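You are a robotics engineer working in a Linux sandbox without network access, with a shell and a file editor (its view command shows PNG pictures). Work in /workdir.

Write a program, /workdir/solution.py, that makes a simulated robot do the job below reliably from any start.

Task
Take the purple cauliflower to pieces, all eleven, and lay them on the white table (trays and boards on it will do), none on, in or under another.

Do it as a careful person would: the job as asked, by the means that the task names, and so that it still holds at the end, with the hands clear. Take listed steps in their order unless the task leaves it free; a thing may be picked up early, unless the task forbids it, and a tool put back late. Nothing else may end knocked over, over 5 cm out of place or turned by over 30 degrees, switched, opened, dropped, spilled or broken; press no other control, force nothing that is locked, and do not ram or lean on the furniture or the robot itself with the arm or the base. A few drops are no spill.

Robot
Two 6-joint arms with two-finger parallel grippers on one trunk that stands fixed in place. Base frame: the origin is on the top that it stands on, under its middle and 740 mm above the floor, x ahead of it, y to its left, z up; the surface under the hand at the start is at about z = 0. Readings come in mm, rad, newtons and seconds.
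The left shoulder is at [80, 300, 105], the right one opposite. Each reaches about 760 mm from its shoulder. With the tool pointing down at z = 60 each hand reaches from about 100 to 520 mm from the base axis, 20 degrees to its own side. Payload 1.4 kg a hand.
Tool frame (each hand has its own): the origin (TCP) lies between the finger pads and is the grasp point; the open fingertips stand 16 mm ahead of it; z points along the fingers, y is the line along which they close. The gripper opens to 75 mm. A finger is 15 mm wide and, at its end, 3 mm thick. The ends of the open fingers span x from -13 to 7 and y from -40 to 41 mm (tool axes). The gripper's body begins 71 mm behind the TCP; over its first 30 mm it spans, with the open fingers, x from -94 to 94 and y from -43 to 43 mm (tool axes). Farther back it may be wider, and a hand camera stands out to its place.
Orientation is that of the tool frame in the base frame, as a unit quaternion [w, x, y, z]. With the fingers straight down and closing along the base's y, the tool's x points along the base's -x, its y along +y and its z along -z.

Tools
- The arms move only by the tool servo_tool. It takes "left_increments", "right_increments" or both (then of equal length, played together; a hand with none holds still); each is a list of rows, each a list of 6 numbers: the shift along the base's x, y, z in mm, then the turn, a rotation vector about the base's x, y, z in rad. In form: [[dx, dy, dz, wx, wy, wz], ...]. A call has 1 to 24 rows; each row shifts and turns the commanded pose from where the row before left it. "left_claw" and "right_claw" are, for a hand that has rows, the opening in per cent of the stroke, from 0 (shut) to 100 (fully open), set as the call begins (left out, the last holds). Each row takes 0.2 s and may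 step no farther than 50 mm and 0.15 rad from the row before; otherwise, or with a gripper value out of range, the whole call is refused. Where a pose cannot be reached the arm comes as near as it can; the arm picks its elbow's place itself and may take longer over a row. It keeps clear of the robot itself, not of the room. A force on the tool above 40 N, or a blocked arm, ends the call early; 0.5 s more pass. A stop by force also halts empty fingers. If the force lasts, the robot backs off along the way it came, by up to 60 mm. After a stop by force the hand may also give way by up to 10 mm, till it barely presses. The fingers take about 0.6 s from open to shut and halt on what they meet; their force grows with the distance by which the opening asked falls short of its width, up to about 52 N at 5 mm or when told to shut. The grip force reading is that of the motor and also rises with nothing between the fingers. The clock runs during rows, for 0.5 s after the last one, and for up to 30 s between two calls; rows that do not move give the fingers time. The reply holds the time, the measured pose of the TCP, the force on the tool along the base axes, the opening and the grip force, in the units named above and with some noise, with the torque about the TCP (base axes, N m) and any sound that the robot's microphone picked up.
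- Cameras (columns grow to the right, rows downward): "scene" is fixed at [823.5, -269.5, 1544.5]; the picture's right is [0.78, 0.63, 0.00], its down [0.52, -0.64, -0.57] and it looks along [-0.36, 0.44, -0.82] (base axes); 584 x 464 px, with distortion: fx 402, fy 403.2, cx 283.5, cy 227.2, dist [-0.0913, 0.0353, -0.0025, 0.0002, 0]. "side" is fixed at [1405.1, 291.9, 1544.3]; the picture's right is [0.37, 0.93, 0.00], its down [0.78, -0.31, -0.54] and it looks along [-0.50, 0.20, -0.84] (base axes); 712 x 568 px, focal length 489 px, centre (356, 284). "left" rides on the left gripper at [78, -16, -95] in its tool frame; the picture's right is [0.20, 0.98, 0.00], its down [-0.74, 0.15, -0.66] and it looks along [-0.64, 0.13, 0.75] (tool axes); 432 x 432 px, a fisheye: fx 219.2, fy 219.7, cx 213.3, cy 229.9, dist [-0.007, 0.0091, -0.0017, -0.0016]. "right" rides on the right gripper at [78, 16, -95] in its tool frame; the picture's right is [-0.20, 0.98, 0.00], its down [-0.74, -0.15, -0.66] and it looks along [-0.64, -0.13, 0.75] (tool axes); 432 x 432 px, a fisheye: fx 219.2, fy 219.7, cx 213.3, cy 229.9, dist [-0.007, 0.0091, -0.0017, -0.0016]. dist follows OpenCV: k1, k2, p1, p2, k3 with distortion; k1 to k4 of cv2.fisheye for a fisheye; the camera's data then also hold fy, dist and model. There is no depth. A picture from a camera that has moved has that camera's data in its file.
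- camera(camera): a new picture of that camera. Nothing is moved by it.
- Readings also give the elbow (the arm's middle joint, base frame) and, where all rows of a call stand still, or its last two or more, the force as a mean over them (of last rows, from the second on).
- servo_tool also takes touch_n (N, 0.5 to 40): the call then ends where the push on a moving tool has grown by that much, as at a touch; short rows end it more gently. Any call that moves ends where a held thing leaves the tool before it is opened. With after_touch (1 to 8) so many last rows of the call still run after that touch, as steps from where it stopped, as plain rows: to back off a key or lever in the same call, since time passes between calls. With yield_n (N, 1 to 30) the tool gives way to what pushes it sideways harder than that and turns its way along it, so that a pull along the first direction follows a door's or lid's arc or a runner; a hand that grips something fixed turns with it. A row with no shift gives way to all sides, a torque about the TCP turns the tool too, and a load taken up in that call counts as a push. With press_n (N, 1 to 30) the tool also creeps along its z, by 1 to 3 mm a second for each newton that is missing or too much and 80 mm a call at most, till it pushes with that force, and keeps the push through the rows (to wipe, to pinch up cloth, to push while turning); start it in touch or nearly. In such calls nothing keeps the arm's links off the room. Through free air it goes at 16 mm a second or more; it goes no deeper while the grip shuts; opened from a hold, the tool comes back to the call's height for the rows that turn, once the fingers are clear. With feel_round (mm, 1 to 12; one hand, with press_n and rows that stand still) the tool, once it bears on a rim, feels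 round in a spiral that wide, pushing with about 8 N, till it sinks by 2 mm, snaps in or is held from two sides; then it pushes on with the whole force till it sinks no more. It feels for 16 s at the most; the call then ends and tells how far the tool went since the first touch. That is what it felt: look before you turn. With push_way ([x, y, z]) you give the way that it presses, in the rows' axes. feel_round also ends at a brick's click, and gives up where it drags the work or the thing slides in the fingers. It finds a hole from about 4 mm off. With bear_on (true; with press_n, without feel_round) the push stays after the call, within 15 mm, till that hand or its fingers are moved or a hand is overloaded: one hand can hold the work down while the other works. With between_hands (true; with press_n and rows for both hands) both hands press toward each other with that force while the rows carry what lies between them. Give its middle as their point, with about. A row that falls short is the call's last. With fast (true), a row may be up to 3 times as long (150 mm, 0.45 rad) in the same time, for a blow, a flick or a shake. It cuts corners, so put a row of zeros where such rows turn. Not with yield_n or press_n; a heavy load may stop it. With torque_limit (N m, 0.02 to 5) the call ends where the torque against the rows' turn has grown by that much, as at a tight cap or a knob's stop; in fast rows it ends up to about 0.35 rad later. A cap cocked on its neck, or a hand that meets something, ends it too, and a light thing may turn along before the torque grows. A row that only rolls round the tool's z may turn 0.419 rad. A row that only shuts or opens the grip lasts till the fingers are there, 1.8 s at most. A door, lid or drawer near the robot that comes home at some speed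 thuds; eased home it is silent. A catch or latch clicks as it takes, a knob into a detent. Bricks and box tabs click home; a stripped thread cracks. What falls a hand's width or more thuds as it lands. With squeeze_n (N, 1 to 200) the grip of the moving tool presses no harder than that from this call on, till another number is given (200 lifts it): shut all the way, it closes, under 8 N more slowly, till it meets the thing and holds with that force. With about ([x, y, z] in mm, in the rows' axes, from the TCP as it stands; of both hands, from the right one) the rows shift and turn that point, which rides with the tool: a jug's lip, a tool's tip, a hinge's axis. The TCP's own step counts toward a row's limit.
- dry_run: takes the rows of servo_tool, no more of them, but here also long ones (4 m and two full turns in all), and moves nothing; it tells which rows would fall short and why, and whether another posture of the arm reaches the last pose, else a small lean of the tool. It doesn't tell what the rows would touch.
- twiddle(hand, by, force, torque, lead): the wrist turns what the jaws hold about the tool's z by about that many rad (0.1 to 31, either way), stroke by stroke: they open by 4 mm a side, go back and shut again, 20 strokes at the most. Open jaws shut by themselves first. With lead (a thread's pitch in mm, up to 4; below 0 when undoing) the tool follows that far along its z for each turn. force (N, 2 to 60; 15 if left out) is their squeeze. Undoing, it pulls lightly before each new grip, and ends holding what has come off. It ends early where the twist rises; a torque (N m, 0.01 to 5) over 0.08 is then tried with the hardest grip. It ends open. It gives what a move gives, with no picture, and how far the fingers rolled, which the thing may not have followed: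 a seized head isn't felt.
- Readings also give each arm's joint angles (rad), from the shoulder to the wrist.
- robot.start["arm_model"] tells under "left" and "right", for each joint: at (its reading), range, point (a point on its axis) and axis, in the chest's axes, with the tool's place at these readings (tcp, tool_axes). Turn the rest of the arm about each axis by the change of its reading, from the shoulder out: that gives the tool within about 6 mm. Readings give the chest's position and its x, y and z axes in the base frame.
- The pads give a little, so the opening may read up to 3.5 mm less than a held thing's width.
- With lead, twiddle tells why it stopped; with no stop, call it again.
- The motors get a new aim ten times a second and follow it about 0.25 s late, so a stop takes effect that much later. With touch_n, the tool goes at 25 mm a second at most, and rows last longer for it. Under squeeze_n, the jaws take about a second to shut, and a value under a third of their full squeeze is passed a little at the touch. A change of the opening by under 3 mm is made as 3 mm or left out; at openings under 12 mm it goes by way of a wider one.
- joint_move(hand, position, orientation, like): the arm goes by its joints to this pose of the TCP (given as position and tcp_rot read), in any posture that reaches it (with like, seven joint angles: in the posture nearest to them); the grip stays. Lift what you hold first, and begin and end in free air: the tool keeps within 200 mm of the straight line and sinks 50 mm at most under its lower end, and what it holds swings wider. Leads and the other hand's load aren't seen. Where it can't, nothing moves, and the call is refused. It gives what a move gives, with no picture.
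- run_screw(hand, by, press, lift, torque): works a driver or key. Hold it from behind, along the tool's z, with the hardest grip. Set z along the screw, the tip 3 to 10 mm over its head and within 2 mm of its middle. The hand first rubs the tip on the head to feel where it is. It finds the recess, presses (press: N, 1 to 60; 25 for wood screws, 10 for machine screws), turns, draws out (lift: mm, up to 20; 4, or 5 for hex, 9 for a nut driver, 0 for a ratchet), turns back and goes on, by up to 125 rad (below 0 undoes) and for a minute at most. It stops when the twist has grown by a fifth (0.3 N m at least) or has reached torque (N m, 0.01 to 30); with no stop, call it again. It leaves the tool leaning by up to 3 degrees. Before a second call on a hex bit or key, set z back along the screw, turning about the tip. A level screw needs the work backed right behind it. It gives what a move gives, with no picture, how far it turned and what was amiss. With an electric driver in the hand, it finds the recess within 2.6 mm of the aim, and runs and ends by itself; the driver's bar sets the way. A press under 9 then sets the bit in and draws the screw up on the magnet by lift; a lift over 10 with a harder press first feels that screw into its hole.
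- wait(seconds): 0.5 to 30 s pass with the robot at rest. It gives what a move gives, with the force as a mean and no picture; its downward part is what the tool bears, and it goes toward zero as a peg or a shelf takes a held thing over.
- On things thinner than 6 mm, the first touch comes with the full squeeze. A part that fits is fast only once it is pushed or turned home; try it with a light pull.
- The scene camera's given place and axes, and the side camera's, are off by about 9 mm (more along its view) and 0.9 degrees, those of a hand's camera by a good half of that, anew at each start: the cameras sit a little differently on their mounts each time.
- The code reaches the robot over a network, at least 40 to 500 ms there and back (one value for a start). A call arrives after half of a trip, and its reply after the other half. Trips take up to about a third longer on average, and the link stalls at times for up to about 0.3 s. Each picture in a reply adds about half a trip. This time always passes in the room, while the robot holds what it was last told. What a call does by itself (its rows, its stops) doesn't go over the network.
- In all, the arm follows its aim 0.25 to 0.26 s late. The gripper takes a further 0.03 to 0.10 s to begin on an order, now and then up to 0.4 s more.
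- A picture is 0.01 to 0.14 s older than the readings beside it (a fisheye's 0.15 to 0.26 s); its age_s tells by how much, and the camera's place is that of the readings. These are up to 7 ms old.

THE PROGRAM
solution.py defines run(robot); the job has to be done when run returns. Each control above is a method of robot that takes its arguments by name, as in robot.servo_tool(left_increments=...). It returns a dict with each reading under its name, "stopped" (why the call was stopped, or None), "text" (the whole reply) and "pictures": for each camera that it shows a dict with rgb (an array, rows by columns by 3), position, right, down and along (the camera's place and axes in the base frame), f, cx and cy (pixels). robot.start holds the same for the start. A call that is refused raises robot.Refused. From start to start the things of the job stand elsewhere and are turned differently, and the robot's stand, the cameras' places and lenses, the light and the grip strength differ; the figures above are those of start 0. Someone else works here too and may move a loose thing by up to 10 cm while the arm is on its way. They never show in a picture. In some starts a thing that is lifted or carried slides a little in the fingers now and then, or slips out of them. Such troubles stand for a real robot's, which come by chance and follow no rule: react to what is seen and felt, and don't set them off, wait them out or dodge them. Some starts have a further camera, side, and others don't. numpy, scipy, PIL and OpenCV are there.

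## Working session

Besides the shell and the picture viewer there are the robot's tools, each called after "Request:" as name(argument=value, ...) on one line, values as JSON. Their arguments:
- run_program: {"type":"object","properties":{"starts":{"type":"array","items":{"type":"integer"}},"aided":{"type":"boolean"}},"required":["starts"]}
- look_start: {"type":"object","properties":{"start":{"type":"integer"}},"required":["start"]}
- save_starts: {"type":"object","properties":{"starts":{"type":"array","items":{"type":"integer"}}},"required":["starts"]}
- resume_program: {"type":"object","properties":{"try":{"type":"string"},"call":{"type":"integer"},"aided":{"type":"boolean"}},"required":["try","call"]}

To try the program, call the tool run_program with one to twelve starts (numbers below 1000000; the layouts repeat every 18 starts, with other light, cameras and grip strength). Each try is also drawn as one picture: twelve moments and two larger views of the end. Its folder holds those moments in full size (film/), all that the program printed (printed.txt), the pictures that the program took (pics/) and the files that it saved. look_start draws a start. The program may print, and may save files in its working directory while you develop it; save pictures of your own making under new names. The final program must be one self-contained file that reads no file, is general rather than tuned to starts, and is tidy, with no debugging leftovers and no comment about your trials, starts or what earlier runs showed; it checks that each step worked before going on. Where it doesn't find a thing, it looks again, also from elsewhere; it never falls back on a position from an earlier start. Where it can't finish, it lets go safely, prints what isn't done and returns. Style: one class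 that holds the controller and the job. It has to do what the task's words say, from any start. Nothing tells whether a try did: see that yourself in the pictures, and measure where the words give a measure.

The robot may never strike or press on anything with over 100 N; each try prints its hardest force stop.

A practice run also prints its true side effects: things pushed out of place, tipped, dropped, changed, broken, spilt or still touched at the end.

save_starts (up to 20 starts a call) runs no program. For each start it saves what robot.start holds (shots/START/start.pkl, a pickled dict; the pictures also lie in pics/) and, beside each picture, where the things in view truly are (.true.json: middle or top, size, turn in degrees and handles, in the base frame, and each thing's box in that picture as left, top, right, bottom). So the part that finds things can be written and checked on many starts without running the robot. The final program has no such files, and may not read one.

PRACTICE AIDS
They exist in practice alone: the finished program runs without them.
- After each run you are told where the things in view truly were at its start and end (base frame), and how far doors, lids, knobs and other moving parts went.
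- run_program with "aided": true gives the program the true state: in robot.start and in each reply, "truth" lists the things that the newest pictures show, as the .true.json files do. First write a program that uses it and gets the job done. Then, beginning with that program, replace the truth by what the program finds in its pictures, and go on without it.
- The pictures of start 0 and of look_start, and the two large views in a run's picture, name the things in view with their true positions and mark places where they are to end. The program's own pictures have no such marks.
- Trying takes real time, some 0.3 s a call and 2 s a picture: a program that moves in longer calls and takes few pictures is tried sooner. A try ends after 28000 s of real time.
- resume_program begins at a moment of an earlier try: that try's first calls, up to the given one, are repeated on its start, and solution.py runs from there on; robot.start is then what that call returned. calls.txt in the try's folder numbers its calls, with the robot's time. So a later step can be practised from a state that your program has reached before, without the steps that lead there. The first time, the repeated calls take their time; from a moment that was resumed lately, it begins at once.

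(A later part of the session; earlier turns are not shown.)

```bash
cd /workdir; cat src/arm.py src/grips.py src/stage.py
```

```text
# ---------------------------------------------------------------- the arms

HANDS = ('left', 'right')
OTHER = dict(left='right', right='left')
JOINTS = [0, 1, 3, 4, 5, 6]
STIFFNESS = np.array([80e3, 80e3, 80e3, 10e3, 10e3, 10e3])  # N mm for each rad that a joint is off its aim
TIP = np.array([2.0, 0, 16])
FLIP = pose(axes=rot(np.pi * Z))
POLE = np.array([10.0, 0])


def elbow_room(points):
    """How far points lie inside the space over the table that is free of walls, and from the robot's pole."""
    return np.min([700 - points[..., 0], 425 - np.abs(points[..., 1]), points[..., 0] + 190,
                   norm(points[..., :2] - POLE, axis=-1) - 55], 0).min(-1)


def make_arm(model, chest):
    axes = unit(np.array(model['axis'])[JOINTS]) @ chest[:3, :3].T
    points = apply(chest, np.array(model['point'])[JOINTS])
    tool = chest @ pose(model['tcp'], square(np.array(model['tool_axes']).T))
    wrist = points[5] + axes[5] * dot(points[4] - points[5], axes[5])
    arm = SimpleNamespace(
        home=np.array(model['at'])[JOINTS], limits=np.array(model['range'])[JOINTS].T, axes=axes, points=points, tool=tool,
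        cross=np.array([np.cross(np.eye(3), axis) for axis in axes]), wrist=apply(inv(tool), wrist),
        lengths=norm(np.diff(np.vstack([points[1:4], wrist]), axis=0), axis=1))
    arm.zero = bearings(arm, tool)
    arm.signs = np.sign(np.diag(bearings(arm, forward(arm, arm.home + 0.1 * np.eye(6))[0]) - arm.zero))
    return arm


def forward(arm, angles):
    """The tool's pose, and a point and the direction of each joint's axis, for one posture or many."""
    change = (angles - arm.home)[..., None, None]
    turns = np.eye(3) + np.sin(change) * arm.cross + (1 - np.cos(change)) * (arm.cross @ arm.cross)
    R, shift, points, axes = np.eye(3), 0, np.empty(angles.shape + (3,)), np.empty(angles.shape + (3,))
    for i in range(6):
        points[..., i, :], axes[..., i, :] = R @ arm.points[i] + shift, R @ arm.axes[i]
        R = R @ turns[..., i, :, :]
        shift = points[..., i, :] - R @ arm.points[i]
    return pose(shift, R) @ arm.tool, points, axes


def joint_errors(arms, pairs, levels):
    """How far each joint of both arms stands off its reading, going by sightings of the head.

    The two sightings of a pair show it in one place, and those in levels show it upright on the board."""
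    def misses(x):
        def seen(sight):
            return forward(arms[sight.hand], sight.angles + x.reshape(2, 6)[HANDS.index(sight.hand)])[0] @ sight.head
        found = [x / 0.04]
        for A, B in (map(seen, pair) for pair in pairs):
            found += [(apply(A, [15, -20, 20]) - apply(B, [15, -20, 20])) / 5, rotvec(A @ inv(B)) / 0.035]
        for A in map(seen, levels):
            found += [(apply(A, [20, -30, 0]) - BOARD)[2:] / 4, A[:2, 2] / 0.02]
        return np.concatenate(found)

    return dict(zip(HANDS, least_squares(misses, np.zeros(12), loss='soft_l1', f_scale=2, x_scale=0.04).x.reshape(2, 6)))


def bearings(arm, T):
    """The six angles that a pose of the tool asks of an ideal arm; the elbow is overstretched if it is too far."""
    wrist, z = apply(T, arm.wrist) - arm.points[0], T[..., :3, 2]
    ahead = unit(wrist * [1, 1, 0])
    aside = np.cross(Z, ahead)
    hand = unit(z - aside * dot(z, aside)[..., None])
    upper, fore, short = arm.lengths
    shoulder = arm.points[1] - arm.points[0]
    out = dot(wrist - short * hand, ahead) - norm(shoulder[:2])
    up = wrist[..., 2] - short * hand[..., 2] - shoulder[2]
    bend = np.arccos(np.clip((out ** 2 + up ** 2 - upper ** 2 - fore ** 2) / (2 * upper * fore), -1, 1))
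    lift = np.arctan2(up, out) + np.arctan2(fore * np.sin(bend), upper + fore * np.cos(bend))
    pitch = np.arctan2(dot(hand, ahead), -hand[..., 2]) - lift + bend
    hinge = np.cross(aside, hand)
    roll = np.arctan2(dot(T[..., :3, 1], hinge), dot(T[..., :3, 0], hinge))
    return np.stack([np.arctan2(ahead[..., 1], ahead[..., 0]), lift, np.where(bend > 0.45, bend, -9), pitch,
                     np.arcsin(dot(z, aside).clip(-1, 1)), roll], -1)


def posture(arm, T):
    """Rough joint angles for one pose or many, and how far inside their limits they lie."""
    angles = arm.home + arm.signs * (bearings(arm, T) - arm.zero)
    return angles, np.minimum(angles - arm.limits[0] - [0, 0, 0, 0, 0.2, 0], arm.limits[1] - [0, 0, 0, 0, 0.2, 0] - angles).min(-1)


def jacobian(T, points, axes):
    return np.vstack([np.cross(axes, T[:3, 3] - points).T, axes.T])


def inverse(arm, goal, angles, margin=0.03):
    """Joint angles for a pose of the tool, sought from the given ones; None if there are none."""
    scale = np.repeat([1.0, 200.0], 3)
    for _ in range(40):
        T, points, axes = forward(arm, angles)
        miss = np.r_[goal[:3, 3] - T[:3, 3], rotvec(goal[:3, :3] @ T[:3, :3].T)] * scale
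        if norm(miss) < 0.1:
            return angles
        J = jacobian(T, points, axes) * scale[:, None]
        step = np.linalg.solve(J.T @ J + 25 * np.eye(6), J.T @ miss)
        angles = np.clip(angles + step * min(1, 0.4 / np.abs(step).max()), arm.limits[0] + margin, arm.limits[1] - margin)
    return None


def strain(arm, angles, point, force):
    """How far the joints' aims must lie ahead for the hand to exert a force at a point (both in the base frame)."""
    _, points, axes = forward(arm, angles)
    return dot(np.cross(axes, point[..., None, :] - points), force[..., None, :]) / STIFFNESS


def finger_points(gap, spacing=12):
    """Points on the two fingers, in the tool's frame."""
    outline = []
    for z in np.r_[np.arange(16, -26, -spacing), -38, -58]:
        edges = np.interp(-z, [-16, -6, 4, 25, 38, 54], [-3, -12, -21, -40, -60, -95]), np.interp(-z, [-16, 18], [7, 11])
        outline += [(x, z) for x in np.linspace(*edges, int((edges[1] - edges[0]) / (spacing * (1.6 - z / 30))) + 2)]
    x, z = np.array(outline).T
    thick = np.interp(-z, [-16, 8, 42, 70], [3, 5, 28, 15])
    points = np.vstack([np.c_[x, side * (1e-3 + share * thick), z] for side in (-1, 1) for share in (0, 1)])
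    return points + np.sign(points * Y) * np.asarray(gap)[..., None, None] / 2


def palm_points(camera):
    """Points on the rest of a gripper, with its camera."""
    ring = np.radians(np.arange(0, 360, 45))
    points = [[(x, y, z) for x in (-90, -55, -22, 10) for y in (-50, 0, 50) for z in (-82, -65)]]
    points += [np.c_[36 * np.cos(ring) - 44.5, 36 * np.sin(ring), np.full(8, z)] for z in (-100, -135, -170, -205)]
    points.append([camera * share + (1 - share) * np.array([10, 0, -110]) for share in (0, 0.35, 0.7)])
    points.append([camera + [2 + x, y, z - 5] for x in (-14, 14) for y in (-14, 14) for z in (-14, 14)])
    return np.vstack(points)


def hand_points(gap, camera):
    return np.vstack([finger_points(gap), palm_points(camera)])


# ---------------------------------------------------------------- grips, in the head's frame

# A floret comes off along z, so they are taken from the top down. For each: where the tip of the finger on its lower
# side goes, the way that the fingers point, the way to the other finger, the opening to come with, and the force with
# which that tip is worked into a seam.
GRIPS = dict(
    D=([26, -43, 70], [-0.15, 0.2, -0.96], [-0.12, 1, 0], 49, 10),
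    G=([-23, -15, 68], [0.24, 0.25, -0.94], [0.96, 0, 0.25], 39, 12),
    B=([75, -13, 36], [-0.72, 0.23, -0.66], [-0.68, -0.05, 0.73], 50, 12),
    I=([-36, -21, 19], [0.42, 0.25, -0.88], [0.9, 0.03, 0.43], 42, 5),
    J=([-26, -46, -13], [0.55, 0.72, -0.42], [0.16, 0.41, 0.9], 56, 0),
    H=([-18, -46, -13], [0.2, 0.95, -0.22], [0.05, 0.22, 0.97], 68, 0),
    E=([-5, -54, 39], [-0.36, 0.68, -0.64], [0.78, 0.59, 0.19], 58, 0),
    F=([13, -63, -15], [-0.1, 0.93, -0.33], [0.05, 0.33, 0.94], 58, 0),
    C=([46, -52, -15], [-0.62, 0.66, -0.4], [-0.24, 0.31, 0.92], 58, 0),
    A=([62, -15, -14], [-0.95, 0.18, -0.25], [-0.19, 0.03, 0.98], 52, 0))


def both_rolls(middle, axes, **rest):
    """The two grips that have their fingertips on either side of a point; side tells which finger is the lower one."""
    return [SimpleNamespace(pose=pose(middle - R @ TIP, R), side=side, **rest)
            for side, R in ((-1, axes), (1, axes @ FLIP[:3, :3]))]


def grips_on(name, parts, swings=(0, -0.2, 0.2, -0.4, 0.4)):
    """Ways to take a floret, each with a measure of its faults."""
    tip, z, y, gap, push = GRIPS[name]
    axes, grips = frame(z, y), []
    pivot = tip + axes @ [0, gap / 2 + 1.5, -12 * (push == 0)]
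    for swing in swings:
        R = axes @ rot(swing * Y)
        grips += both_rolls(pivot + R[:, 2] * 12 * (push == 0), R, name=name, tip=np.array(tip, float), gap=gap, push=push,
                            fault=(swing / 0.3) ** 2)
    for grip in grips:
        fingers = apply(grip.pose, finger_points(gap - 16, 5))
        for other in set(parts) - {name, CORE} if not push else ():
            grip.fault += (max(0, 9 - distance_to(SHAPE.bodies[other], fingers).min()) / 3) ** 2
    return grips


def stem_grips(parts):
    """Ways to take the stem, with one pad on a cut face."""
    grips = []
    for closing, aside in ((-Y, Z), (Z, -Y)):
        for lean in np.radians(np.arange(-90, 91, 15)):
            z = np.cos(lean) * X - np.sin(lean) * aside
            middle = (-41 if set(parts) & set('IJ') else -36) * X + 11.5 * closing + 5.5 * aside + 4 * z
            grips += both_rolls(middle, frame(z, closing), name=STEM, gap=42, push=0, fault=2 + lean ** 2)
    return grips


def core_grips(floret):
    """The two ways to hold the core from the upright cut face, between its underside and the seat of floret D.

    They go as deep as they can without standing in the way of the floret that is to be pulled."""
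    depth = dict(E=15, F=24, C=24, A=24).get(floret, 19)
    return [both_rolls([x, -depth, 17.5], frame([lean, -1, 0], Z), name=CORE, gap=58, push=0, fault=0)[roll]
            for roll, x, lean in ((0, 19.5, -0.26), (1, 16.5, 0.26))]


def root_of(name):
    return HEART + ROOT * SHAPE.axis.get(name, 0)


def resting_poses(parts):
    """The ways in which what is left of the head may lie on a level top, the steadiest first."""
    points = np.vstack([SHAPE.bodies[name].points for name in parts])
    middle = np.average([SHAPE.bodies[name].middle for name in parts], 0, [1 + 1.5 * (name == CORE) for name in parts])
    ways = np.vstack([-Z, Y, SPHERE])
    height = ((points - middle) @ ways.T).max(0)
    steady = height < np.where(ways @ ways.T > 0.94, height, 999).min(1) + 1.5
    downs = [0, 1]
    for i in np.argsort(height):
        if steady[i] and (ways[downs] @ ways[i]).max() < 0.92:
            downs.append(i)
    return [pose((height[i] + middle @ ways[i]) * Z, frame(-ways[i], np.cross(ways[i], [1, 0, 0.01])).T) for i in downs]


# ---------------------------------------------------------------- where the two hands work together

LAG = 0.46  # rad; an arm counts as blocked when a joint is much farther than this from its aim
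KNUCKLES = np.array([(0, 0, 16), (-90, -50, -70), (-90, 50, -70), (10, -55, -70), (10, 55, -70), (100, 0, -105),
                     (-80, 0, -205), (-10, 0, -205), (-45, -36, -205), (-45, 36, -205)], float)


def strain_cost(arm, T, point, force):
    """How awkward it is for an arm to reach tool poses and to pull there; also the middle line of the arm."""
    angles, margin = posture(arm, T)
    bent = angles + strain(arm, angles, point, force)
    (_, joints, _), (sprung, sprung_joints, _) = forward(arm, angles), forward(arm, bent)
    away, away_margin = posture(arm, back(T, 60))
    margin = np.min([margin, away_margin, np.minimum(bent - arm.limits[0], arm.limits[1] - bent).min(1)], 0)
    points = np.concatenate([apply(T, KNUCKLES), apply(sprung, KNUCKLES), apply(sprung, [[0, 0, 70]])], 1)
    links = np.concatenate([joints[:, 2:], sprung_joints[:, 2:], forward(arm, away)[1][:, 2:]], 1)
    room = np.min([points[..., 2].min(1) - 80, links[..., 2].min(1) - 110, elbow_room(points) - 30, elbow_room(links) - 60], 0)
    jump = norm(sprung[:, :3, 3] - T[:, :3, 3], axis=1)
    cost = (np.maximum(0, 0.2 - margin) / 0.06) ** 2 + (np.maximum(0, -room) / 8) ** 2 + jump / 60
    cost += (np.maximum(0, np.abs(bent - angles).max(1) - LAG + 0.03) / 0.04) ** 2
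    return cost, angles, np.concatenate([joints[:, 2:], (joints[:, 2:3] + joints[:, 3:4]) / 2], 1)


def stage(arms, grips, faults, point, pull, random, near):
    """A pose of the head in which one arm can hold it and the other can pull along its z, at a point.

    Each arm has a choice of grips; near names one arm and the posture that it has now. Returns the pose, the number of
    each arm's grip, and the cost."""
    count = 4000
    T = pose(random.uniform([250, -120, 130], [500, 120, 280], (count, 3)), Rotation.random(count, random).as_matrix())
    picks = np.stack([random.integers(len(choice), size=count) for choice in grips], 1)
    for spread in np.geomspace(0.5, 0.04, 7):
        force, heart = pull * T[:, :3, 2], apply(T, point)
        fits = [strain_cost(arm, T @ choice[pick], heart, sign * force)
                for arm, choice, pick, sign in zip(arms, grips, picks.T, (-1, 1))]
        room = norm(fits[0][2][:, :, None] - fits[1][2][:, None], axis=3).min((1, 2))
        cost = fits[0][0] + fits[1][0] + faults[tuple(picks.T)] + (np.maximum(0, 130 - room) / 10) ** 2 + heart[:, 2] / 150
        cost += (heart[:, 1] / 150) ** 2 + (1 - T[:, 2, 2]) ** 2
        cost += 0.15 * norm(fits[near[0]][1] - near[1], axis=1)
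        best = np.argsort(cost)[:int(300 * spread)]
        result = T[best[0]], picks[best[0]], cost[best[0]]
        parents = np.resize(best, 1500)
        T, picks, size = T[parents], picks[parents], spread * (np.arange(1500) >= len(best))[:, None]
        T = pose(T[:, :3, 3] + 100 * size * random.normal(size=(1500, 3)), rot(size * random.normal(size=(1500, 3))) @ T[:, :3, :3])
        fresh = random.random(1500) < 0.5 * size[:, 0]
        picks[fresh] = np.stack([random.integers(len(choice), size=fresh.sum()) for choice in grips], 1)
    return result
```

```bash
cd /workdir; cat src/ctl.py
```

```text
# ---------------------------------------------------------------- the controller and the job

class Trouble(Exception):
    """A step did not work."""


class Cook:
    """Drives both arms and does the job."""

    def __init__(self, robot):
        self.robot = robot
        self.now = dict(robot.start)
        self.random = np.random.default_rng(0)
        chest = pose(self.now['chest position'], np.array(self.now['chest axes']).T)
        self.ideal = {hand: make_arm(self.now['arm_model'][hand], chest) for hand in HANDS}  # the arms as they are read
        self.arm = dict(self.ideal)  # and as they are thought to be
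        self.pairs, self.levels = [], []
        self.told = {hand: self.reading(hand) for hand in HANDS}  # the commanded poses
        self.aim = dict(self.told)  # and where they truly lie
        self.nominal = {hand: inv(self.reading(hand)) @ make_view(self.now['pictures'][hand]).pose for hand in HANDS}
        self.mount = dict(self.nominal)
        self.mounts = {hand: [] for hand in HANDS}
        for hand in HANDS:
            self.check_mount(hand, make_view(self.now['pictures'][hand]))
        self.parts = FLORETS + CORE
        self.head = {}  # the head's pose as each hand has seen it
        self.board = {}  # and that of the board's top
        self.tray = pose([0, 9999, 0])  # the board's top, as last seen
        self.laid = []  # places of loose pieces on the table
        self.carrier = None  # the hand that carries the head
        self.held = None  # and the part by which it does so
        self.stance = {}
        self.failures = dict.fromkeys(self.parts + STEM, 0)
        self.load = {hand: np.empty((0, 3)) for hand in HANDS}  # points on what a hand carries, in its frame
        self.pops = 0

    # -- readings

    def reading(self, hand):
        w, x, y, z = self.now[hand + '_tcp_rot']
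        return pose(self.now[hand + '_position'], Rotation.from_quat([x, y, z, w]).as_matrix())

    def correction(self, hand, angles):
        """The motion that takes the tool from where it is read to where it is thought to be."""
        return forward(self.arm[hand], angles)[0] @ inv(forward(self.ideal[hand], angles)[0])

    def tool(self, hand):
        return self.correction(hand, self.angles(hand)) @ self.reading(hand)

    def angles(self, hand):
        return np.array(self.now[hand + '_joint angles'])[JOINTS]

    def gap(self, hand):
        return self.now[hand + '_finger_gap']

    def force(self, hand):
        return np.array(self.now.get(hand + '_mean force', self.now[hand + '_contact_force']))

    def call(self, control, **arguments):
        reply = getattr(self.robot, control)(**arguments)
        before = self.tool(self.carrier or HANDS[0])
        if control == 'servo_tool':
            self.now = {key: value for key, value in self.now.items() if 'mean' not in key}
        self.now.update(reply)
        if self.carrier:
            old = self.head[self.carrier]
            new = self.tool(self.carrier) @ inv(before) @ old
            self.head = {hand: shifted(new, old, T) for hand, T in self.head.items()}
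        self.pops += reply['text'].count('pop')
        return reply

    # -- moving

    def as_read(self, hand, path):
        """The poses that an arm has to be told for its tool to go along a path."""
        angles, told = self.angles(hand), []
        for T in path:
            found = inverse(self.arm[hand], T, angles, -0.5)
            angles = angles if found is None else found
            told.append(inv(self.correction(hand, angles)) @ T)
        return told

    def play(self, paths, rest=0, **options):
        """Takes hands through lists of poses, together. False if the move was stopped."""
        length = max(map(len, paths.values())) + rest
        told = {hand: [self.told[hand]] + self.as_read(hand, path + path[-1:] * (length - len(path)))
                for hand, path in paths.items()}
        rows = {hand: [] for hand in paths}
        for i in range(length):
            count = int(max(max(np.array(apart(*path[i:i + 2])) / [48, 0.145]) for path in told.values())) + 1
            for hand, path in told.items():
                A, B = path[i:i + 2]
                row = np.r_[B[:3, 3] - A[:3, 3], rotvec(B[:3, :3] @ A[:3, :3].T)] / count
                rows[hand] += [(row * (np.abs(row).max() > 0.002)).tolist()] * count
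        for first in range(0, max(map(len, rows.values())), 24):
            chunk = {hand + '_increments': rows[hand][first:first + 24] for hand in paths}
            if self.call('servo_tool', **chunk, **options)['stopped']:
                for hand in paths:
                    self.told[hand], self.aim[hand] = self.reading(hand), self.tool(hand)
                return False
        for hand in paths:
            self.told[hand], self.aim[hand] = told[hand][-1], paths[hand][-1]
        return True

    def line(self, hand, goal, step=20, rest=1, **options):
        distance, angle = apart(self.aim[hand], goal)
        count = int(max(distance / step, angle / 0.12)) + 1
        return self.play({hand: [between(self.aim[hand], goal, (i + 1) / count) for i in range(count)]}, rest, **options)

    def offset(self, hand, goal):
        """The aim that would bring the tool from where it is to a goal, the sag staying as it is."""
        return shifted(self.aim[hand], self.tool(hand), goal)

    def settle(self, hand, goal, within_mm=1.0, tries=4, **options):
        for _ in range(tries):
            distance, angle = apart(self.tool(hand), goal)
            if distance < within_mm and angle < 0.02:
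                break
            self.line(hand, between(self.aim[hand], self.offset(hand, goal), 0.9), 8, **options)

    def sag(self, hand):
        """How far each joint is from its aim."""
        aim, now = (inverse(self.arm[hand], T, self.angles(hand), 0) for T in (self.aim[hand], self.tool(hand)))
        return np.zeros(6) if aim is None or now is None else aim - now

    def loaded(self, hand, goal, force, point, sag):
        """The aim at which the tool, held back at a goal, pushes with a force at one of its points."""
        angles = inverse(self.arm[hand], goal, self.angles(hand), -0.3)
        if angles is None:
            raise Trouble('a pose is out of reach')
        T, points, axes = forward(self.arm[hand], angles)
        return forward(self.arm[hand], angles + sag + np.cross(axes, apply(T, point) - points) @ force / STIFFNESS)[0]

    def jaws(self, hand, gap, rows=4, **options):
        return self.play({hand: [self.aim[hand]] * rows}, **{hand + '_claw': float(np.clip(gap / 0.75, 0, 100))}, **options)

    def body(self, hand, angles, gap=75):
        """Points on a hand, and the middle line of its arm."""
        T, joints, _ = forward(self.arm[hand], angles)
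        links = np.vstack([np.linspace(a, b, 6) for a, b in zip(joints[1:], joints[2:])])
        return apply(T, np.vstack([hand_points(gap, self.nominal[hand][:3, 3]), self.load[hand]])), links

    def clearance(self, hand, angles, others, gap=75, floor=None):
        """The least room between an arm in a posture and the table, the robot itself and the head."""
        points, links = self.body(hand, angles, gap)
        shoulder = self.arm[hand].points[0]
        if floor is None:
            floor = 55 if self.head else 110
        room = [points[:, 2].min() - floor, links[6:, 2].min() - 58,
                elbow_room(points), elbow_room(links) - 35,
                norm(points - np.c_[np.tile(shoulder[:2], (len(points), 1)), points[:, 2].clip(0, 130)], axis=1).min() - 75,
                cdist(points, links[:8]).min() - 50, cdist(points, others[0]).min() - 35, cdist(links, others[1]).min() - 100,
                cdist(points, others[1]).min() - 60, cdist(links, others[0]).min() - 60]
        if self.head and self.carrier != hand:
            local = apply(inv(self.head[hand]), points)
            near = local[norm(local - HEART, axis=1) < 130]
            room += [distance_to(SHAPE.bodies[name], near).min(initial=99) - 10 for name in self.parts]
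        return min(room)

    def others(self, hand):
        other = OTHER[hand]
        return self.body(other, self.angles(other), self.gap(other))

    def solve(self, hand, goal):
        """Joint angles for a pose of the tool; None if it is out of reach."""
        arm = self.arm[hand]
        for seed in (self.angles(hand), arm.home, arm.home + 1.6 * np.eye(6)[5], arm.home - 1.6 * np.eye(6)[5]):
            angles = inverse(arm, goal, seed)
            if angles is not None:
                return angles
        return None

    def nearest(self, hand, goal):
        """A pose of the tool within reach that is near to a given one."""
        arm = self.arm[hand]
        if self.solve(hand, goal) is None and posture(arm, goal)[1] > -0.3:
            return forward(arm, posture(arm, goal)[0].clip(arm.limits[0] + 0.06, arm.limits[1] - 0.06))[0]
        return goal

    def travel(self, hand, goal, **options):
        """Takes a hand to a pose through free air, by its joints."""
        arm, others = self.arm[hand], self.others(hand)
        first = inverse(arm, self.aim[hand], self.angles(hand))
        first, last = self.angles(hand) if first is None else first, self.solve(hand, goal)
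        if last is None:
            raise Trouble('a pose is out of reach')

        def steps(way, size):
            return np.vstack([np.linspace(a, b, int(np.abs(b - a).max() / size) + 2)[1:] for a, b in zip(way, way[1:])])

        def room(angles):
            return self.clearance(hand, angles, others)

        def limited(angles):
            return np.clip(angles, arm.limits[0] + 0.03, arm.limits[1] - 0.03)

        def escape(angles):
            way = [angles]
            while len(way) < 9 and room(way[-1]) < 20:
                way.append(max(limited(way[-1] + 0.06 * unit(self.random.normal(size=(24, 6)))), key=room))
            return way

        for wanted in (15, 8, 0, -8):
            leaving, coming = escape(first), escape(last)[::-1]
            least = min(wanted, room(leaving[-1]) - 2, room(coming[0]) - 2)
            for attempt in range(200):
                vias = np.linspace(leaving[-1], coming[0], 3 + attempt % 2)[1:-1]
                vias += self.random.normal(0, min(0.1 + attempt / 100, 0.7), vias.shape) * (attempt > 0)
                way = steps([leaving[-1], *limited(vias), coming[0]], 0.075)
                if all(room(angles) > least for angles in self.random.permutation(way)):
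                    way = [*leaving[1:], *way, *coming[1:]][:-1]
                    if not self.play({hand: [forward(arm, angles)[0] for angles in way] + [goal]}, 2, **options):
                        raise Trouble('the arm was stopped on its way')
                    return
        raise Trouble('no free way')

    def park(self, hand):
        """Takes a hand up to its own side."""
        base = self.arm[hand].points[0]
        goal = pose([base[0] + 330, 1.05 * base[1], 250], frame([0.7, 0, -0.7], Y))
        if apart(self.aim[hand], goal)[0] > 1:
            self.travel(hand, goal, **{hand + '_claw': 100})

    def carry(self, hand, part=None):
        """Notes which hand now has the head, if any, and by which part."""
        if self.carrier:
            self.load[self.carrier] = np.empty((0, 3))
        self.carrier, self.held, self.board = hand, part, {}
        if hand:
            points = np.vstack([SHAPE.bodies[name].points for name in self.parts])
            self.load[hand] = apply(inv(self.tool(hand)) @ self.head[hand], convex(points).points)

    # -- seeing

    def check_mount(self, hand, view):
        """Notes how a hand's camera sits on it, going by the open fingers in its picture."""
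        if self.gap(hand) > 70 and len(self.mounts[hand]) < 5:
            mount = true_mount(view, self.nominal[hand], self.gap(hand))
            if mount is not None:
                self.mounts[hand].append(mount)
                self.mount[hand] = min(self.mounts[hand][::-1], key=lambda a: sum(apart(a, b)[0] for b in self.mounts[hand]))

    def picture(self, hand):
        """A new picture from a hand, and the pose of its camera."""
        view = make_view(self.call('camera', camera=hand)['pictures'][hand])
        self.check_mount(hand, view)
        return view, self.correction(hand, self.angles(hand)) @ view.pose @ inv(self.nominal[hand]) @ self.mount[hand]

    def sighting(self, hand):
        """Where the head is from a hand, and how that arm stands."""
        angles = self.angles(hand)
        return SimpleNamespace(hand=hand, angles=angles, head=inv(forward(self.arm[hand], angles)[0]) @ self.head[hand])

    def calibrate(self, hand, earlier=None):
        """Refines the arms' models by the head as a hand has just seen it, and as it was seen or is held by the other."""
        if self.carrier or earlier:
            self.pairs.append((self.sighting(hand), earlier or self.sighting(self.carrier)))
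        if self.board:
            self.levels.append(self.sighting(hand))
        for each, errors in joint_errors(self.ideal, self.pairs, self.levels).items():
            before, angles = self.tool(each), inverse(self.arm[each], self.aim[each], self.angles(each), -0.5)
            self.arm[each] = SimpleNamespace(**{**vars(self.ideal[each]), 'home': self.ideal[each].home - errors})
            self.aim[each] = self.correction(each, self.angles(each) if angles is None else angles) @ self.told[each]
            for poses in (self.head, self.board):
                if each in poses:
                    poses[each] = self.tool(each) @ inv(before) @ poses[each]
        self.share(hand)

    def share(self, hand):
        """Has both hands go by what one has seen of a head that lies on the table."""
        if not self.carrier:
            self.head = dict.fromkeys(HANDS, self.head[hand])
            self.board = dict.fromkeys(self.board, self.board.get(hand))

    def eye_pose(self, hand, target, distance, side=0.0):
        """A free pose from which a hand's camera looks down at a point."""
        others, choices = self.others(hand), []
        toward = unit((target - self.arm[hand].points[0]) * [1, 1, 0])
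        for farther, swing, lean in itertools.product((0, 35, 70, 105), (0, 0.5, -0.5, 1, -1), (0.44, 0.18, 0.7, 0.95)):
            ahead = rot((side + swing) * Z) @ toward
            along = np.sin(lean) * ahead - np.cos(lean) * Z
            goal = pose(target - (distance + farther) * along, frame(along, ahead) @ rot(-0.3 * X)) @ inv(self.nominal[hand])
            angles = inverse(self.arm[hand], goal, self.arm[hand].home)
            if angles is not None:
                choices.append((self.clearance(hand, angles, others), goal))
                if choices[-1][0] > 15:
                    return goal
        if not choices or max(room for room, _ in choices) < 5:
            raise Trouble('no place to look from')
        return max(choices, key=lambda choice: choice[0])[1]

    def follow(self, hand, slack, count=False, guesses=()):
        """Looks at the head where it is expected and notes where it is, and on request which florets it has.

        False if it is not seen there."""
        view, camera = self.picture(hand)
        head, board, parts = self.head[hand], self.board.get(hand), self.parts
        if unit(apply(inv(head), camera[:3, 3]) - [15, 0, 30])[1] > 0.55:
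            T, score = max((track_face(view, inv(camera) @ H, parts, slack) for H in (head, *guesses)), key=lambda fit: fit[1])
            B, good = None, score > 0.42
        else:
            if board is not None:
                P = inv(head) @ board
                board = inv(camera) @ head @ pose(P[:3, 3] * [1, 1, 0], rot(np.arctan2(P[1, 0], P[0, 0]) * Z))
            starts = [inv(camera) @ H for H in (head, *guesses)]
            starts += [aligned(view, starts[0], parts)] if count else []
            T, B, score = max((track(view, T, board, parts, slack) for T in starts), key=lambda fit: fit[2])
            if count and score > 0.3:
                parts = census(view, T, parts)
            if parts != self.parts:
                T, B, score = track(view, T, B, parts, slack)
            good = score > 0.42
        if good:
            self.head[hand], self.parts = camera @ T, parts
            if B is not None:
                self.board[hand] = camera @ B
            self.share(hand)
        return good
```

```bash
cd /workdir; cat src/job.py
```

```text
    # -- finding things on the table

    def patches(self, hand, target):
        """Looks down at a point. Returns the place and the size of each purple thing on the table, the largest first."""
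        self.travel(hand, self.eye_pose(hand, np.array([*target, 0.0]), 330), **{hand + '_claw': 100})
        view, camera = self.picture(hand)
        eye, found = camera[:3, 3], []
        for blob in blobs(view, 25):
            spot = at_height(view, camera, blob.mean(0), 35)
            carried = self.carrier and norm(np.cross(apply(self.head[hand], HEART) - eye, unit(spot - eye))) < 110
            if not carried and 40 < spot[0] < 760 and abs(spot[1]) < 440:
                found.append((spot, len(blob) * (norm(spot - eye) / view.focal[0]) ** 2))
        return sorted(found, key=lambda item: -item[1])

    def room_at(self, spots):
        """How far places on the table are from the nearest loose piece."""
        return cdist(np.atleast_2d(spots)[:, :2], self.laid + [[-999, 0]]).min(1)

    def identify(self, hand, spot, side):
        """Looks closely at a purple thing. True if it is the head, whose pose is then noted."""
        self.travel(hand, self.eye_pose(hand, spot, 215, side))
        view, camera = self.picture(hand)
        near = [blob for blob in blobs(view, 150) if norm(at_height(view, camera, blob.mean(0), spot[2]) - spot) < 130]
        if not near:
            return False
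        board = find_board(view, camera, spot) if 'D' in self.parts else None
        if board is not None:
            self.tray = board
            if (np.abs(apply(inv(board), at_height(view, camera, near[0].mean(0), 55))) - BOARD)[:2].max() > -30:
                board = None
        rests = [pose(BOARD * Z)] if board is not None else resting_poses(self.parts)
        T, B, score = recognise(view, camera, near[0], self.parts, rests, board)
        if score < 0.5:
            return False
        self.head = dict.fromkeys(HANDS, camera @ T)
        if B is not None:
            self.board = dict.fromkeys(HANDS, camera @ B)
        self.calibrate(hand)
        return True

    def compare(self, hand):
        """Has the other hand look at the head that one hand has just seen."""
        other, earlier = OTHER[hand], self.sighting(hand)
        self.park(hand)
        spot = apply(self.head[other], [20, -30, 35])
        self.travel(other, self.eye_pose(other, spot, 215))
        if self.follow(other, (20, 0.12), count=True):
            self.calibrate(other, earlier)
        self.tray = self.board.get(other, self.tray)

    def search(self):
        """Looks over the table, from more and more places, until the head is recognised."""
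        for target, side in (((300, 0), 0), ((450, 130), 0.7), ((450, -130), -0.7), ((230, 150), -0.7), ((230, -150), 0.7)):
            hand = HANDS[target[1] < 0]
            self.park(OTHER[hand])
            found = [spot for spot, size in self.patches(hand, target) if size > 2600 or self.room_at(spot) > 60]
            for spot in found[:2]:
                if norm(spot - self.arm[hand].points[0]) > 580:
                    self.park(hand)
                    hand = OTHER[hand]
                if self.identify(hand, spot, side):
                    return None if self.pairs else self.compare(hand)
        raise Trouble('the head is not to be found')

    # -- taking hold

    def awkward(self, hand, head, grip, play=0.0):
        """How hard it is for an arm to come to a grip on a head that lies on the table, and to rock the tool there."""
        T = head @ grip.pose
        poses = [back(T, 60), pose(45 * Z) @ T] + [T @ about(TIP, [tilt * grip.side, rock, 0])
                                                   for tilt in (0, -play) for rock in (-play, play)]
        angles, margin = posture(self.arm[hand], np.array(poses))
        points = apply(np.array(poses[:3]), hand_points(grip.gap, self.nominal[hand][:3, 3]))
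        top = min(apply(head, SHAPE.bodies[name].points)[:, 2].min() for name in self.parts)
        fingers = np.arange(points.shape[1]) < len(finger_points(0))
        room = min(points[:, fingers, 2].min() - top + 14, points[:, ~fingers, 2].min() - top, elbow_room(points).min(),
                   elbow_room(forward(self.arm[hand], angles)[1][:, 2:]).min() - 30)
        return grip.fault + (max(0, 0.2 - margin.min()) / 0.06) ** 2 + (max(0, 14 - room) / 2) ** 2

    def choose(self, head, grips, play=0.0):
        """The cost, the hand and the grip that suit a lying head best."""
        return min(((self.awkward(hand, head, grip, play) + self.random.uniform(0, 0.1 + 0.5 * self.failures[grip.name]), hand, grip)
                    for hand in HANDS for grip in grips), key=lambda choice: choice[0])

    def approach(self, hand, grip, short=10):
        """Brings open fingers to just short of a grip on the head, looking on the way."""
        expected = self.head[hand] @ grip.pose
        self.travel(hand, self.nearest(hand, back(expected, (70 if self.carrier else 50) + short)), **{hand + '_claw': grip.gap / 0.75})
        if not self.follow(hand, (16, 0.1), count=True):
            raise Trouble('the head is not where it was')
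        surprise = np.array(apart(expected, self.head[hand] @ grip.pose))
        self.calibrate(hand)
        if grip.name not in self.parts + STEM or (surprise > [55, 0.35]).any():
            raise Trouble('the head is not as it was')
        for distance in (25 + short, short):
            self.settle(hand, self.head[hand] @ back(grip.pose, distance), 1.0, 2)
            self.follow(hand, (4, 0.04))
        self.settle(hand, self.head[hand] @ back(grip.pose, short), 0.7, 3)

    def brace(self, hands):
        """Notes how hands that have the head stand before they are loaded."""
        self.stance = {hand: SimpleNamespace(tool=self.tool(hand), head=self.head[hand], sag=self.sag(hand)) for hand in hands}

    def exert(self, worker, force, point, tools=None):
        """Has a hand exert a force at a point, both in the head's frame, and the other one, if it holds, bear it."""
        paths = {}
        for hand, stance in self.stance.items():
            poses = tools if tools and hand == worker else [stance.tool]
            push = stance.head[:3, :3] @ force * (1 if hand == worker else -1)
            aims = [self.loaded(hand, T, push, apply(inv(T) @ stance.head, point), stance.sag) for T in poses]
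            paths[hand] = [between(self.aim[hand], aims[0], 0.5)] + aims
        return self.play(paths, 2)

    def work_in(self, hand, grip, force, rock=0.0, tilt=0.0):
        """Pushes the finger that stands in a seam deeper, rocking it in the seam's plane and tilted against the floret."""
        stance, tip = self.stance[hand], TIP + grip.side * Y * (self.gap(hand) / 2 + 1.5)
        point = apply(inv(self.head[hand]) @ self.tool(hand), tip)
        axes = (stance.head @ grip.pose)[:3, :3] @ rot(tilt * grip.side * X)
        turns = [axes @ rot(rock * share * Y) for share in [0] + [1, 0, -1, 0] * 2 * (rock > 0)]
        way = grip.pose[:3, 2] if self.carrier else unit(grip.pose[:3, 2] * [0.4, 0.8, 1])
        self.exert(hand, force * way, point, [pose(apply(stance.head, point) - R @ tip, R) for R in turns])

    def touch(self, hand, grip):
        """Shuts a hand lightly on the head."""
        self.approach(hand, grip, 24 if grip.name == CORE else 10)
        self.brace([hand] + [self.carrier] * bool(self.carrier))
        self.line(hand, self.offset(hand, self.head[hand] @ grip.pose), 4)
        if grip.push and self.carrier:
            self.work_in(hand, grip, 5)
        elif grip.push:
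            for _ in range(4):
                before = self.tool(hand)
                self.line(hand, back(self.aim[hand], -3.5), 4)
                if (inv(before) @ self.tool(hand))[2, 3] < 1.5:
                    break
        else:
            self.settle(hand, self.head[hand] @ grip.pose, 1.5, 2)
        self.jaws(hand, 0, 8, squeeze_n=7)
        if self.gap(hand) < 12:
            raise Trouble('the fingers met nothing')

    def take(self, hand, grip):
        """Shuts a hand firmly on a floret or on the core."""
        self.touch(hand, grip)
        if grip.push > 5:
            self.work_in(hand, grip, grip.push, rock=0.14)
        self.jaws(hand, 0, 4, squeeze_n=17)
        if grip.push:
            self.work_in(hand, grip, 0)
        self.jaws(hand, 0, 6, squeeze_n=26 if grip.name in FLORETS else 52)
        if self.gap(hand) < 12:
            raise Trouble('the fingers slid off')

    def let_go(self, hand):
        """Opens a hand and draws it back."""
        self.jaws(hand, self.gap(hand) + 22, 4)
        self.load[hand] = np.empty((0, 3))
        self.line(hand, back(self.aim[hand], 55), 12)

    def points_on(self, hand, name):
        """Points on a part of the head, in a tool's frame."""
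        return apply(inv(self.tool(hand)) @ self.head[hand], SHAPE.bodies[CORE if name == STEM else name].points)

    def raise_up(self, hand, name):
        """Lifts what a hand has taken of the lying head. True if the whole head came along, False if one floret did."""
        lying, board, parts, points = dict(self.head), self.board, self.parts, self.points_on(hand, name)
        self.carry(hand, name)
        self.line(hand, pose(45 * Z) @ self.aim[hand], 7)
        rise = self.head[hand][2, 3] - lying[hand][2, 3]
        if self.gap(hand) > 10:
            seen = self.follow(hand, (8, 0.1), guesses=[lying[hand]])
            came = apply(self.head[hand], root_of(name))[2] - apply(lying[hand], root_of(name))[2] > rise / 2
            if name == STEM or (came if seen else name != 'D'):
                return True
        self.carry(None)
        self.head, self.board = lying, board
        if self.gap(hand) <= 10:
            raise Trouble('the fingers slid off')
        self.parts, self.load[hand] = parts.replace(name, ''), points
        return False

    # -- the first floret, which is pried off as the head lies

    def turn_head(self):
        """Drags the head round to where an arm can pry at it better."""
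        grips, choices = grips_on('D', self.parts, (0, -0.2, 0.2, -0.4, 0.4, -0.6, 0.6, -0.8, 0.8)), []
        middle = apply(self.head['left'], [20, -37, 0])
        centre = self.tray[:3, 3] if self.board else middle
        shift = (centre + np.clip([300, 0, 0] - centre, -28, 28) - middle) * [1, 1, 0]
        for angle in np.radians([*range(-120, 0, 20), *range(20, 121, 20)]):
            motions = [pose(share * shift) @ about(middle, share * angle * Z) for share in np.linspace(0, 1, 11)]
            after = min(self.choose(motions[-1] @ self.head['left'], grips[:6], 0.2)[0], 30)
            for hand, grip in itertools.product(HANDS, grips):
                during = max(self.awkward(hand, M @ self.head[hand], grip) for M in motions[::5]) - 0.7 * grip.fault
                choices.append((during + after + abs(angle), hand, grip, motions))
        _, hand, grip, motions = min(choices, key=lambda choice: choice[0])
        self.park(OTHER[hand])
        self.touch(hand, grip)
        self.work_in(hand, grip, 2)
        self.play({hand: [M @ self.aim[hand] for M in motions]}, 2)
        self.let_go(hand)
        self.head = dict.fromkeys(HANDS, motions[-1] @ self.head[hand])
        if not self.follow(hand, (12, 0.15)):
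            raise Trouble('the head is not where it should be')

    def pry_off(self):
        """Wedges a finger in beside the topmost floret until that comes loose, and lays it down."""
        cost, hand, grip = self.choose(self.head['left'], grips_on('D', self.parts)[:6], 0.2)
        if cost > 3 + 2 * self.failures['D']:
            self.failures['D'] += 1
            return self.turn_head()
        self.park(OTHER[hand])
        self.touch(hand, grip)
        self.work_in(hand, grip, grip.push, rock=0.16)
        pops, start = self.pops, inv(self.tool(hand)) @ self.head[hand]
        for force, tilt in ((12, 0.05), (12, 0.1), (13, 0.15), (14, 0.2), (16, 0.2), (18, 0.25), (20, 0.25)):
            self.work_in(hand, grip, force, rock=0.18, tilt=tilt)
            if self.pops == pops and force > 13 and self.gap(hand) > 12:
                self.work_in(hand, grip, 3, tilt=tilt)
                self.jaws(hand, self.gap(hand) + 8, 4)
                self.jaws(hand, 0, 5, squeeze_n=7)
            if self.pops > pops or self.gap(hand) < 12:
                break
        if self.pops == pops:
            raise Trouble('the topmost floret does not come loose')
        slid = apply(self.tool(hand) @ start, grip.tip) - apply(self.head[hand], grip.tip + 7 * Y)
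        self.head = dict.fromkeys(HANDS, pose(slid * [1, 1, 0]) @ self.head[hand])
        self.exert(hand, 0 * Z, grip.tip, [self.tool(hand)])
        self.jaws(hand, 0, 6, squeeze_n=14)
        if not self.raise_up(hand, 'D'):
            return self.lay(hand)
        self.line(hand, pose(-45 * Z) @ self.aim[hand], 7)
        self.carry(None)
        raise Trouble('the topmost floret is still fast')

    # -- the other florets, which one hand pulls off while the other holds the core

    def plan(self, holder, holds, grips, pull):
        """Chooses the head's pose, the hold and the other hand's grip for a pull. Returns these."""
        worker, faults = OTHER[holder], np.zeros((len(holds), len(grips)))
        for i, j in np.ndindex(faults.shape):
            held = apply(holds[i].pose, hand_points(45, self.nominal[holder][:3, 3]))
            working = hand_points(grips[j].gap, self.nominal[worker][:3, 3])
            room = min(cdist(apply(back(grips[j].pose, way), working), held).min() for way in (-grips[j].push, 15, 40))
            faults[i, j] = grips[j].fault + (max(0, 16 - room) / 4) ** 2 + self.random.uniform(0, self.failures[grips[j].name])
        poses = [np.array([grip.pose for grip in choice]) for choice in (holds, grips)]
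        T, picks, _ = stage([self.arm[holder], self.arm[worker]], poses, faults, root_of(grips[0].name), pull, self.random,
                            (int(self.carrier == worker), self.angles(self.carrier)))
        return T, holds[picks[0]], grips[picks[1]]

    def present_grip(self, hand, name):
        """The grip that a hand has on the head now."""
        return SimpleNamespace(pose=inv(self.head[hand]) @ self.tool(hand), name=name, gap=self.gap(hand), push=0, fault=0)

    def bring(self, T):
        """Takes the head to a pose in the air."""
        hand = self.carrier
        goal = self.nearest(hand, T @ inv(self.head[hand]) @ self.tool(hand))
        if self.clearance(hand, posture(self.arm[hand], goal)[0], self.others(hand)) < 15:
            self.park(OTHER[hand])
        self.travel(hand, goal)
        self.settle(hand, goal, 3, 2)

    def pick_up(self, name):
        """Lifts the head by the floret that is next, or else by its stem."""
        grips = stem_grips(self.parts) + [grip for grip in grips_on(name, self.parts) if grip.push]
        cost, hand, grip = self.choose(self.head['left'], grips)
        if cost > 40:
            raise Trouble('the head is out of reach')
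        self.park(OTHER[hand])
        self.take(hand, grip)
        if not self.raise_up(hand, grip.name):
            self.lay(hand)

    def hand_over(self, name):
        """Has the free hand take the core, and the other one pull off the floret that it has, or let the stem go."""
        worker, holder, held = self.carrier, OTHER[self.carrier], self.held
        T, hold, _ = self.plan(holder, core_grips(name), [self.present_grip(worker, held)], 31 * (held != STEM))
        self.bring(T)
        self.take(holder, hold)
        self.secure(holder, hold)
        if held == STEM:
            self.let_go(worker)
        else:
            self.pull_off(worker, held)

    def holds_well(self, hand, hold):
        """Whether a hand is seen and felt to have the core as it should."""
        seen = self.follow(hand, (5, 0.12))
        off = inv(hold.pose) @ inv(self.head[hand]) @ self.tool(hand)
        return seen and 35 < self.gap(hand) < 39 and (np.abs(np.r_[apply(off, TIP) - TIP, rotvec(off)]) < [5, 9, 3.5, 0.17, 0.2, 0.14]).all()

    def secure(self, hand, hold):
        """Renews the hold on the core until it is sound; the other hand has the head meanwhile."""
        for _ in range(2):
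            if self.holds_well(hand, hold):
                break
            self.jaws(hand, 50, 4)
            for _ in range(2):
                self.follow(hand, (4, 0.08))
                self.settle(hand, self.head[hand] @ hold.pose, 1.5, 2)
            self.jaws(hand, 0, 7, squeeze_n=10)
            self.jaws(hand, 0, 5, squeeze_n=52)
        if not 31 < self.gap(hand) < 42:
            raise Trouble('the hold on the core is not sound')
        self.carry(hand, CORE)

    def pick_off(self, name):
        """Takes a floret off the head that is held by its core."""
        holder, worker = self.carrier, OTHER[self.carrier]
        self.follow(holder, (5, 0.12))
        hold = min(core_grips(name), key=lambda hold: apart(self.head[holder] @ hold.pose, self.tool(holder))[1])
        T, _, grip = self.plan(holder, [hold], grips_on(name, self.parts), min(31 + 3 * self.failures[name], 37))
        self.bring(T)
        self.take(worker, grip)
        self.carry(worker, name)
        self.secure(holder, hold)
        self.pull_off(worker, name)

    def pull(self, worker, root):
        """Pulls the hands apart along the head's z, harder and harder. True if they have parted."""
        self.brace(HANDS)
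        stance, pops = self.stance[worker], self.pops
        grip = inv(stance.head) @ stance.tool

        def parted():
            return norm(apply(inv(self.head[worker]) @ self.tool(worker) @ inv(grip), root) - root) > 40

        for force in (8, 14, 18, 21, 24, 27, 30, 33, 36, 39):
            free = self.exert(worker, force * Z, root)
            if parted() or not free or self.pops > pops:
                break
        for force in (10, 14) if self.pops > pops and free else ():
            if not parted():
                turns = [stance.head @ about(root, 0.15 * way) @ grip for way in (Z, -Z, X, -X, Y, -Y, 0 * Z)]
                self.exert(worker, force * Z, root, turns)
        if parted():
            return True
        self.exert(worker, 0 * Z, root)
        return False

    def pull_off(self, worker, name):
        """Pulls off the floret that a hand has taken, and lays it down."""
        holder, pops = OTHER[worker], self.pops
        points, head = self.points_on(worker, name), inv(self.tool(worker)) @ self.head[worker]
        parted = self.pull(worker, root_of(name))
        if self.gap(worker) < 8:
            raise Trouble('the floret slipped out of the fingers')
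        if self.gap(holder) < 15:
            self.head = dict.fromkeys(HANDS, self.tool(worker) @ head)
            self.carry(worker, name)
            if self.pops == pops or self.follow(worker, (8, 0.1)):
                raise Trouble('the core slipped out of the fingers')
            self.carry(None)
            self.head = {}
        elif not parted:
            raise Trouble('the floret does not come off')
        self.parts, self.load[worker] = self.parts.replace(name, ''), points
        self.carry(self.carrier, self.held)
        self.lay(worker)

    # -- laying down

    def free_place(self, hand):
        """A pose of the tool in which what it holds rests on the table or the board, apart from all else."""
        arm, others, points = self.arm[hand], self.others(hand), self.load[hand]
        spots = self.random.uniform([150, -260], [590, 260], (2500, 2))
        edge = (np.abs(apply(inv(self.tray), np.c_[spots, np.zeros(len(spots))])) - BOARD)[:, :2].max(1)
        out = unit(np.c_[spots - arm.points[0][:2], np.zeros(len(spots))])
        lean = self.random.uniform(0.1, 0.6, (len(spots), 1))
        R = frame(np.sin(lean) * out - np.cos(lean) * Z, np.cross(out, Z) * self.random.choice([-1, 1], (len(spots), 1)))
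        T = pose(np.c_[spots - (R @ points.mean(0))[:, :2], BOARD[2] * (edge < 0) - (points @ R[:, 2].T).min(0)], R)
        angles, margin = posture(arm, T)
        room = self.room_at(spots) - 25 * (np.ptp(points, axis=0).max() > 75)
        if self.head and not self.carrier:
            room = np.minimum(room, norm(spots - apply(self.head[hand], [20, -37, 0])[:2], axis=1) - 70)
        cost = ((np.maximum(0, 110 - room) / 15) ** 2 + (np.maximum(0, 45 - np.abs(edge)) / 20) ** 2 + (edge < 0)
                + (np.maximum(0, 0.25 - np.minimum(margin, posture(arm, pose(70 * Z) @ T)[1])) / 0.05) ** 2
                + room.clip(0, 200) / 100 + norm(spots - [450, 1.2 * arm.points[0][1]], axis=1) / 200
                + 0.2 * np.abs(angles - self.angles(hand))[:, 5] - lean[:, 0])
        for i in np.argsort(cost)[:400]:
            if min(self.clearance(hand, posture(arm, P)[0], others, floor=-99) for P in (T[i], pose(70 * Z) @ T[i])) > 25:
                return T[i]
        raise Trouble('no free place on the table')

    def lay(self, hand):
        """Lays what a hand holds on a free place."""
        place = self.free_place(hand)
        self.travel(hand, pose(70 * Z) @ place)
        self.settle(hand, pose(25 * Z) @ place, 3, 2)
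        for _ in range(2):
            if self.tool(hand)[2, 3] > place[2, 3] + 6:
                self.line(hand, self.offset(hand, pose(-6 * Z) @ place), 5, touch_n=6)
        self.laid.append(apply(self.tool(hand), self.load[hand].mean(0))[:2])
        self.jaws(hand, self.gap(hand) + 30, 4)
        self.load[hand] = np.empty((0, 3))
        self.line(hand, pose(30 * Z) @ back(self.aim[hand], 45), 15)

    # -- the job

    def recover(self):
        """After a step that failed, finds out what the hands still have and frees the empty ones."""
        if self.carrier and self.gap(self.carrier) < 8:
            self.carry(None)
        for hand in HANDS:
            if hand != self.carrier and (self.gap(hand) < 8 or not len(self.load[hand])) and self.gap(hand) < 73:
                self.let_go(hand)
                self.park(hand)
        if not self.carrier:
            self.head = {}

    def step(self):
        """Does what is next. False when nothing is left to do."""
        name = next((name for name in GRIPS if name in self.parts), CORE)
        laden = [hand for hand in HANDS if hand != self.carrier and len(self.load[hand])]
        try:
            if laden:
                self.lay(laden[0])
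            elif name == CORE:
                if not self.carrier:
                    return False
                hand, points = self.carrier, self.load[self.carrier]
                self.park(OTHER[hand])
                self.carry(None)
                self.head, self.load[hand] = {}, points
            elif not self.head:
                self.search()
            elif self.held == CORE:
                self.pick_off(name)
            elif self.carrier:
                self.hand_over(name)
            elif name == 'D':
                self.pry_off()
            else:
                self.pick_up(name)
        except Trouble as trouble:
            print('Trying again:', trouble)
            self.failures[name] += 1
            self.recover()
        return True

    def work(self):
        while self.step() and max(self.failures.values()) < 6:
            pass
        for hand in HANDS:
            self.park(hand)
```

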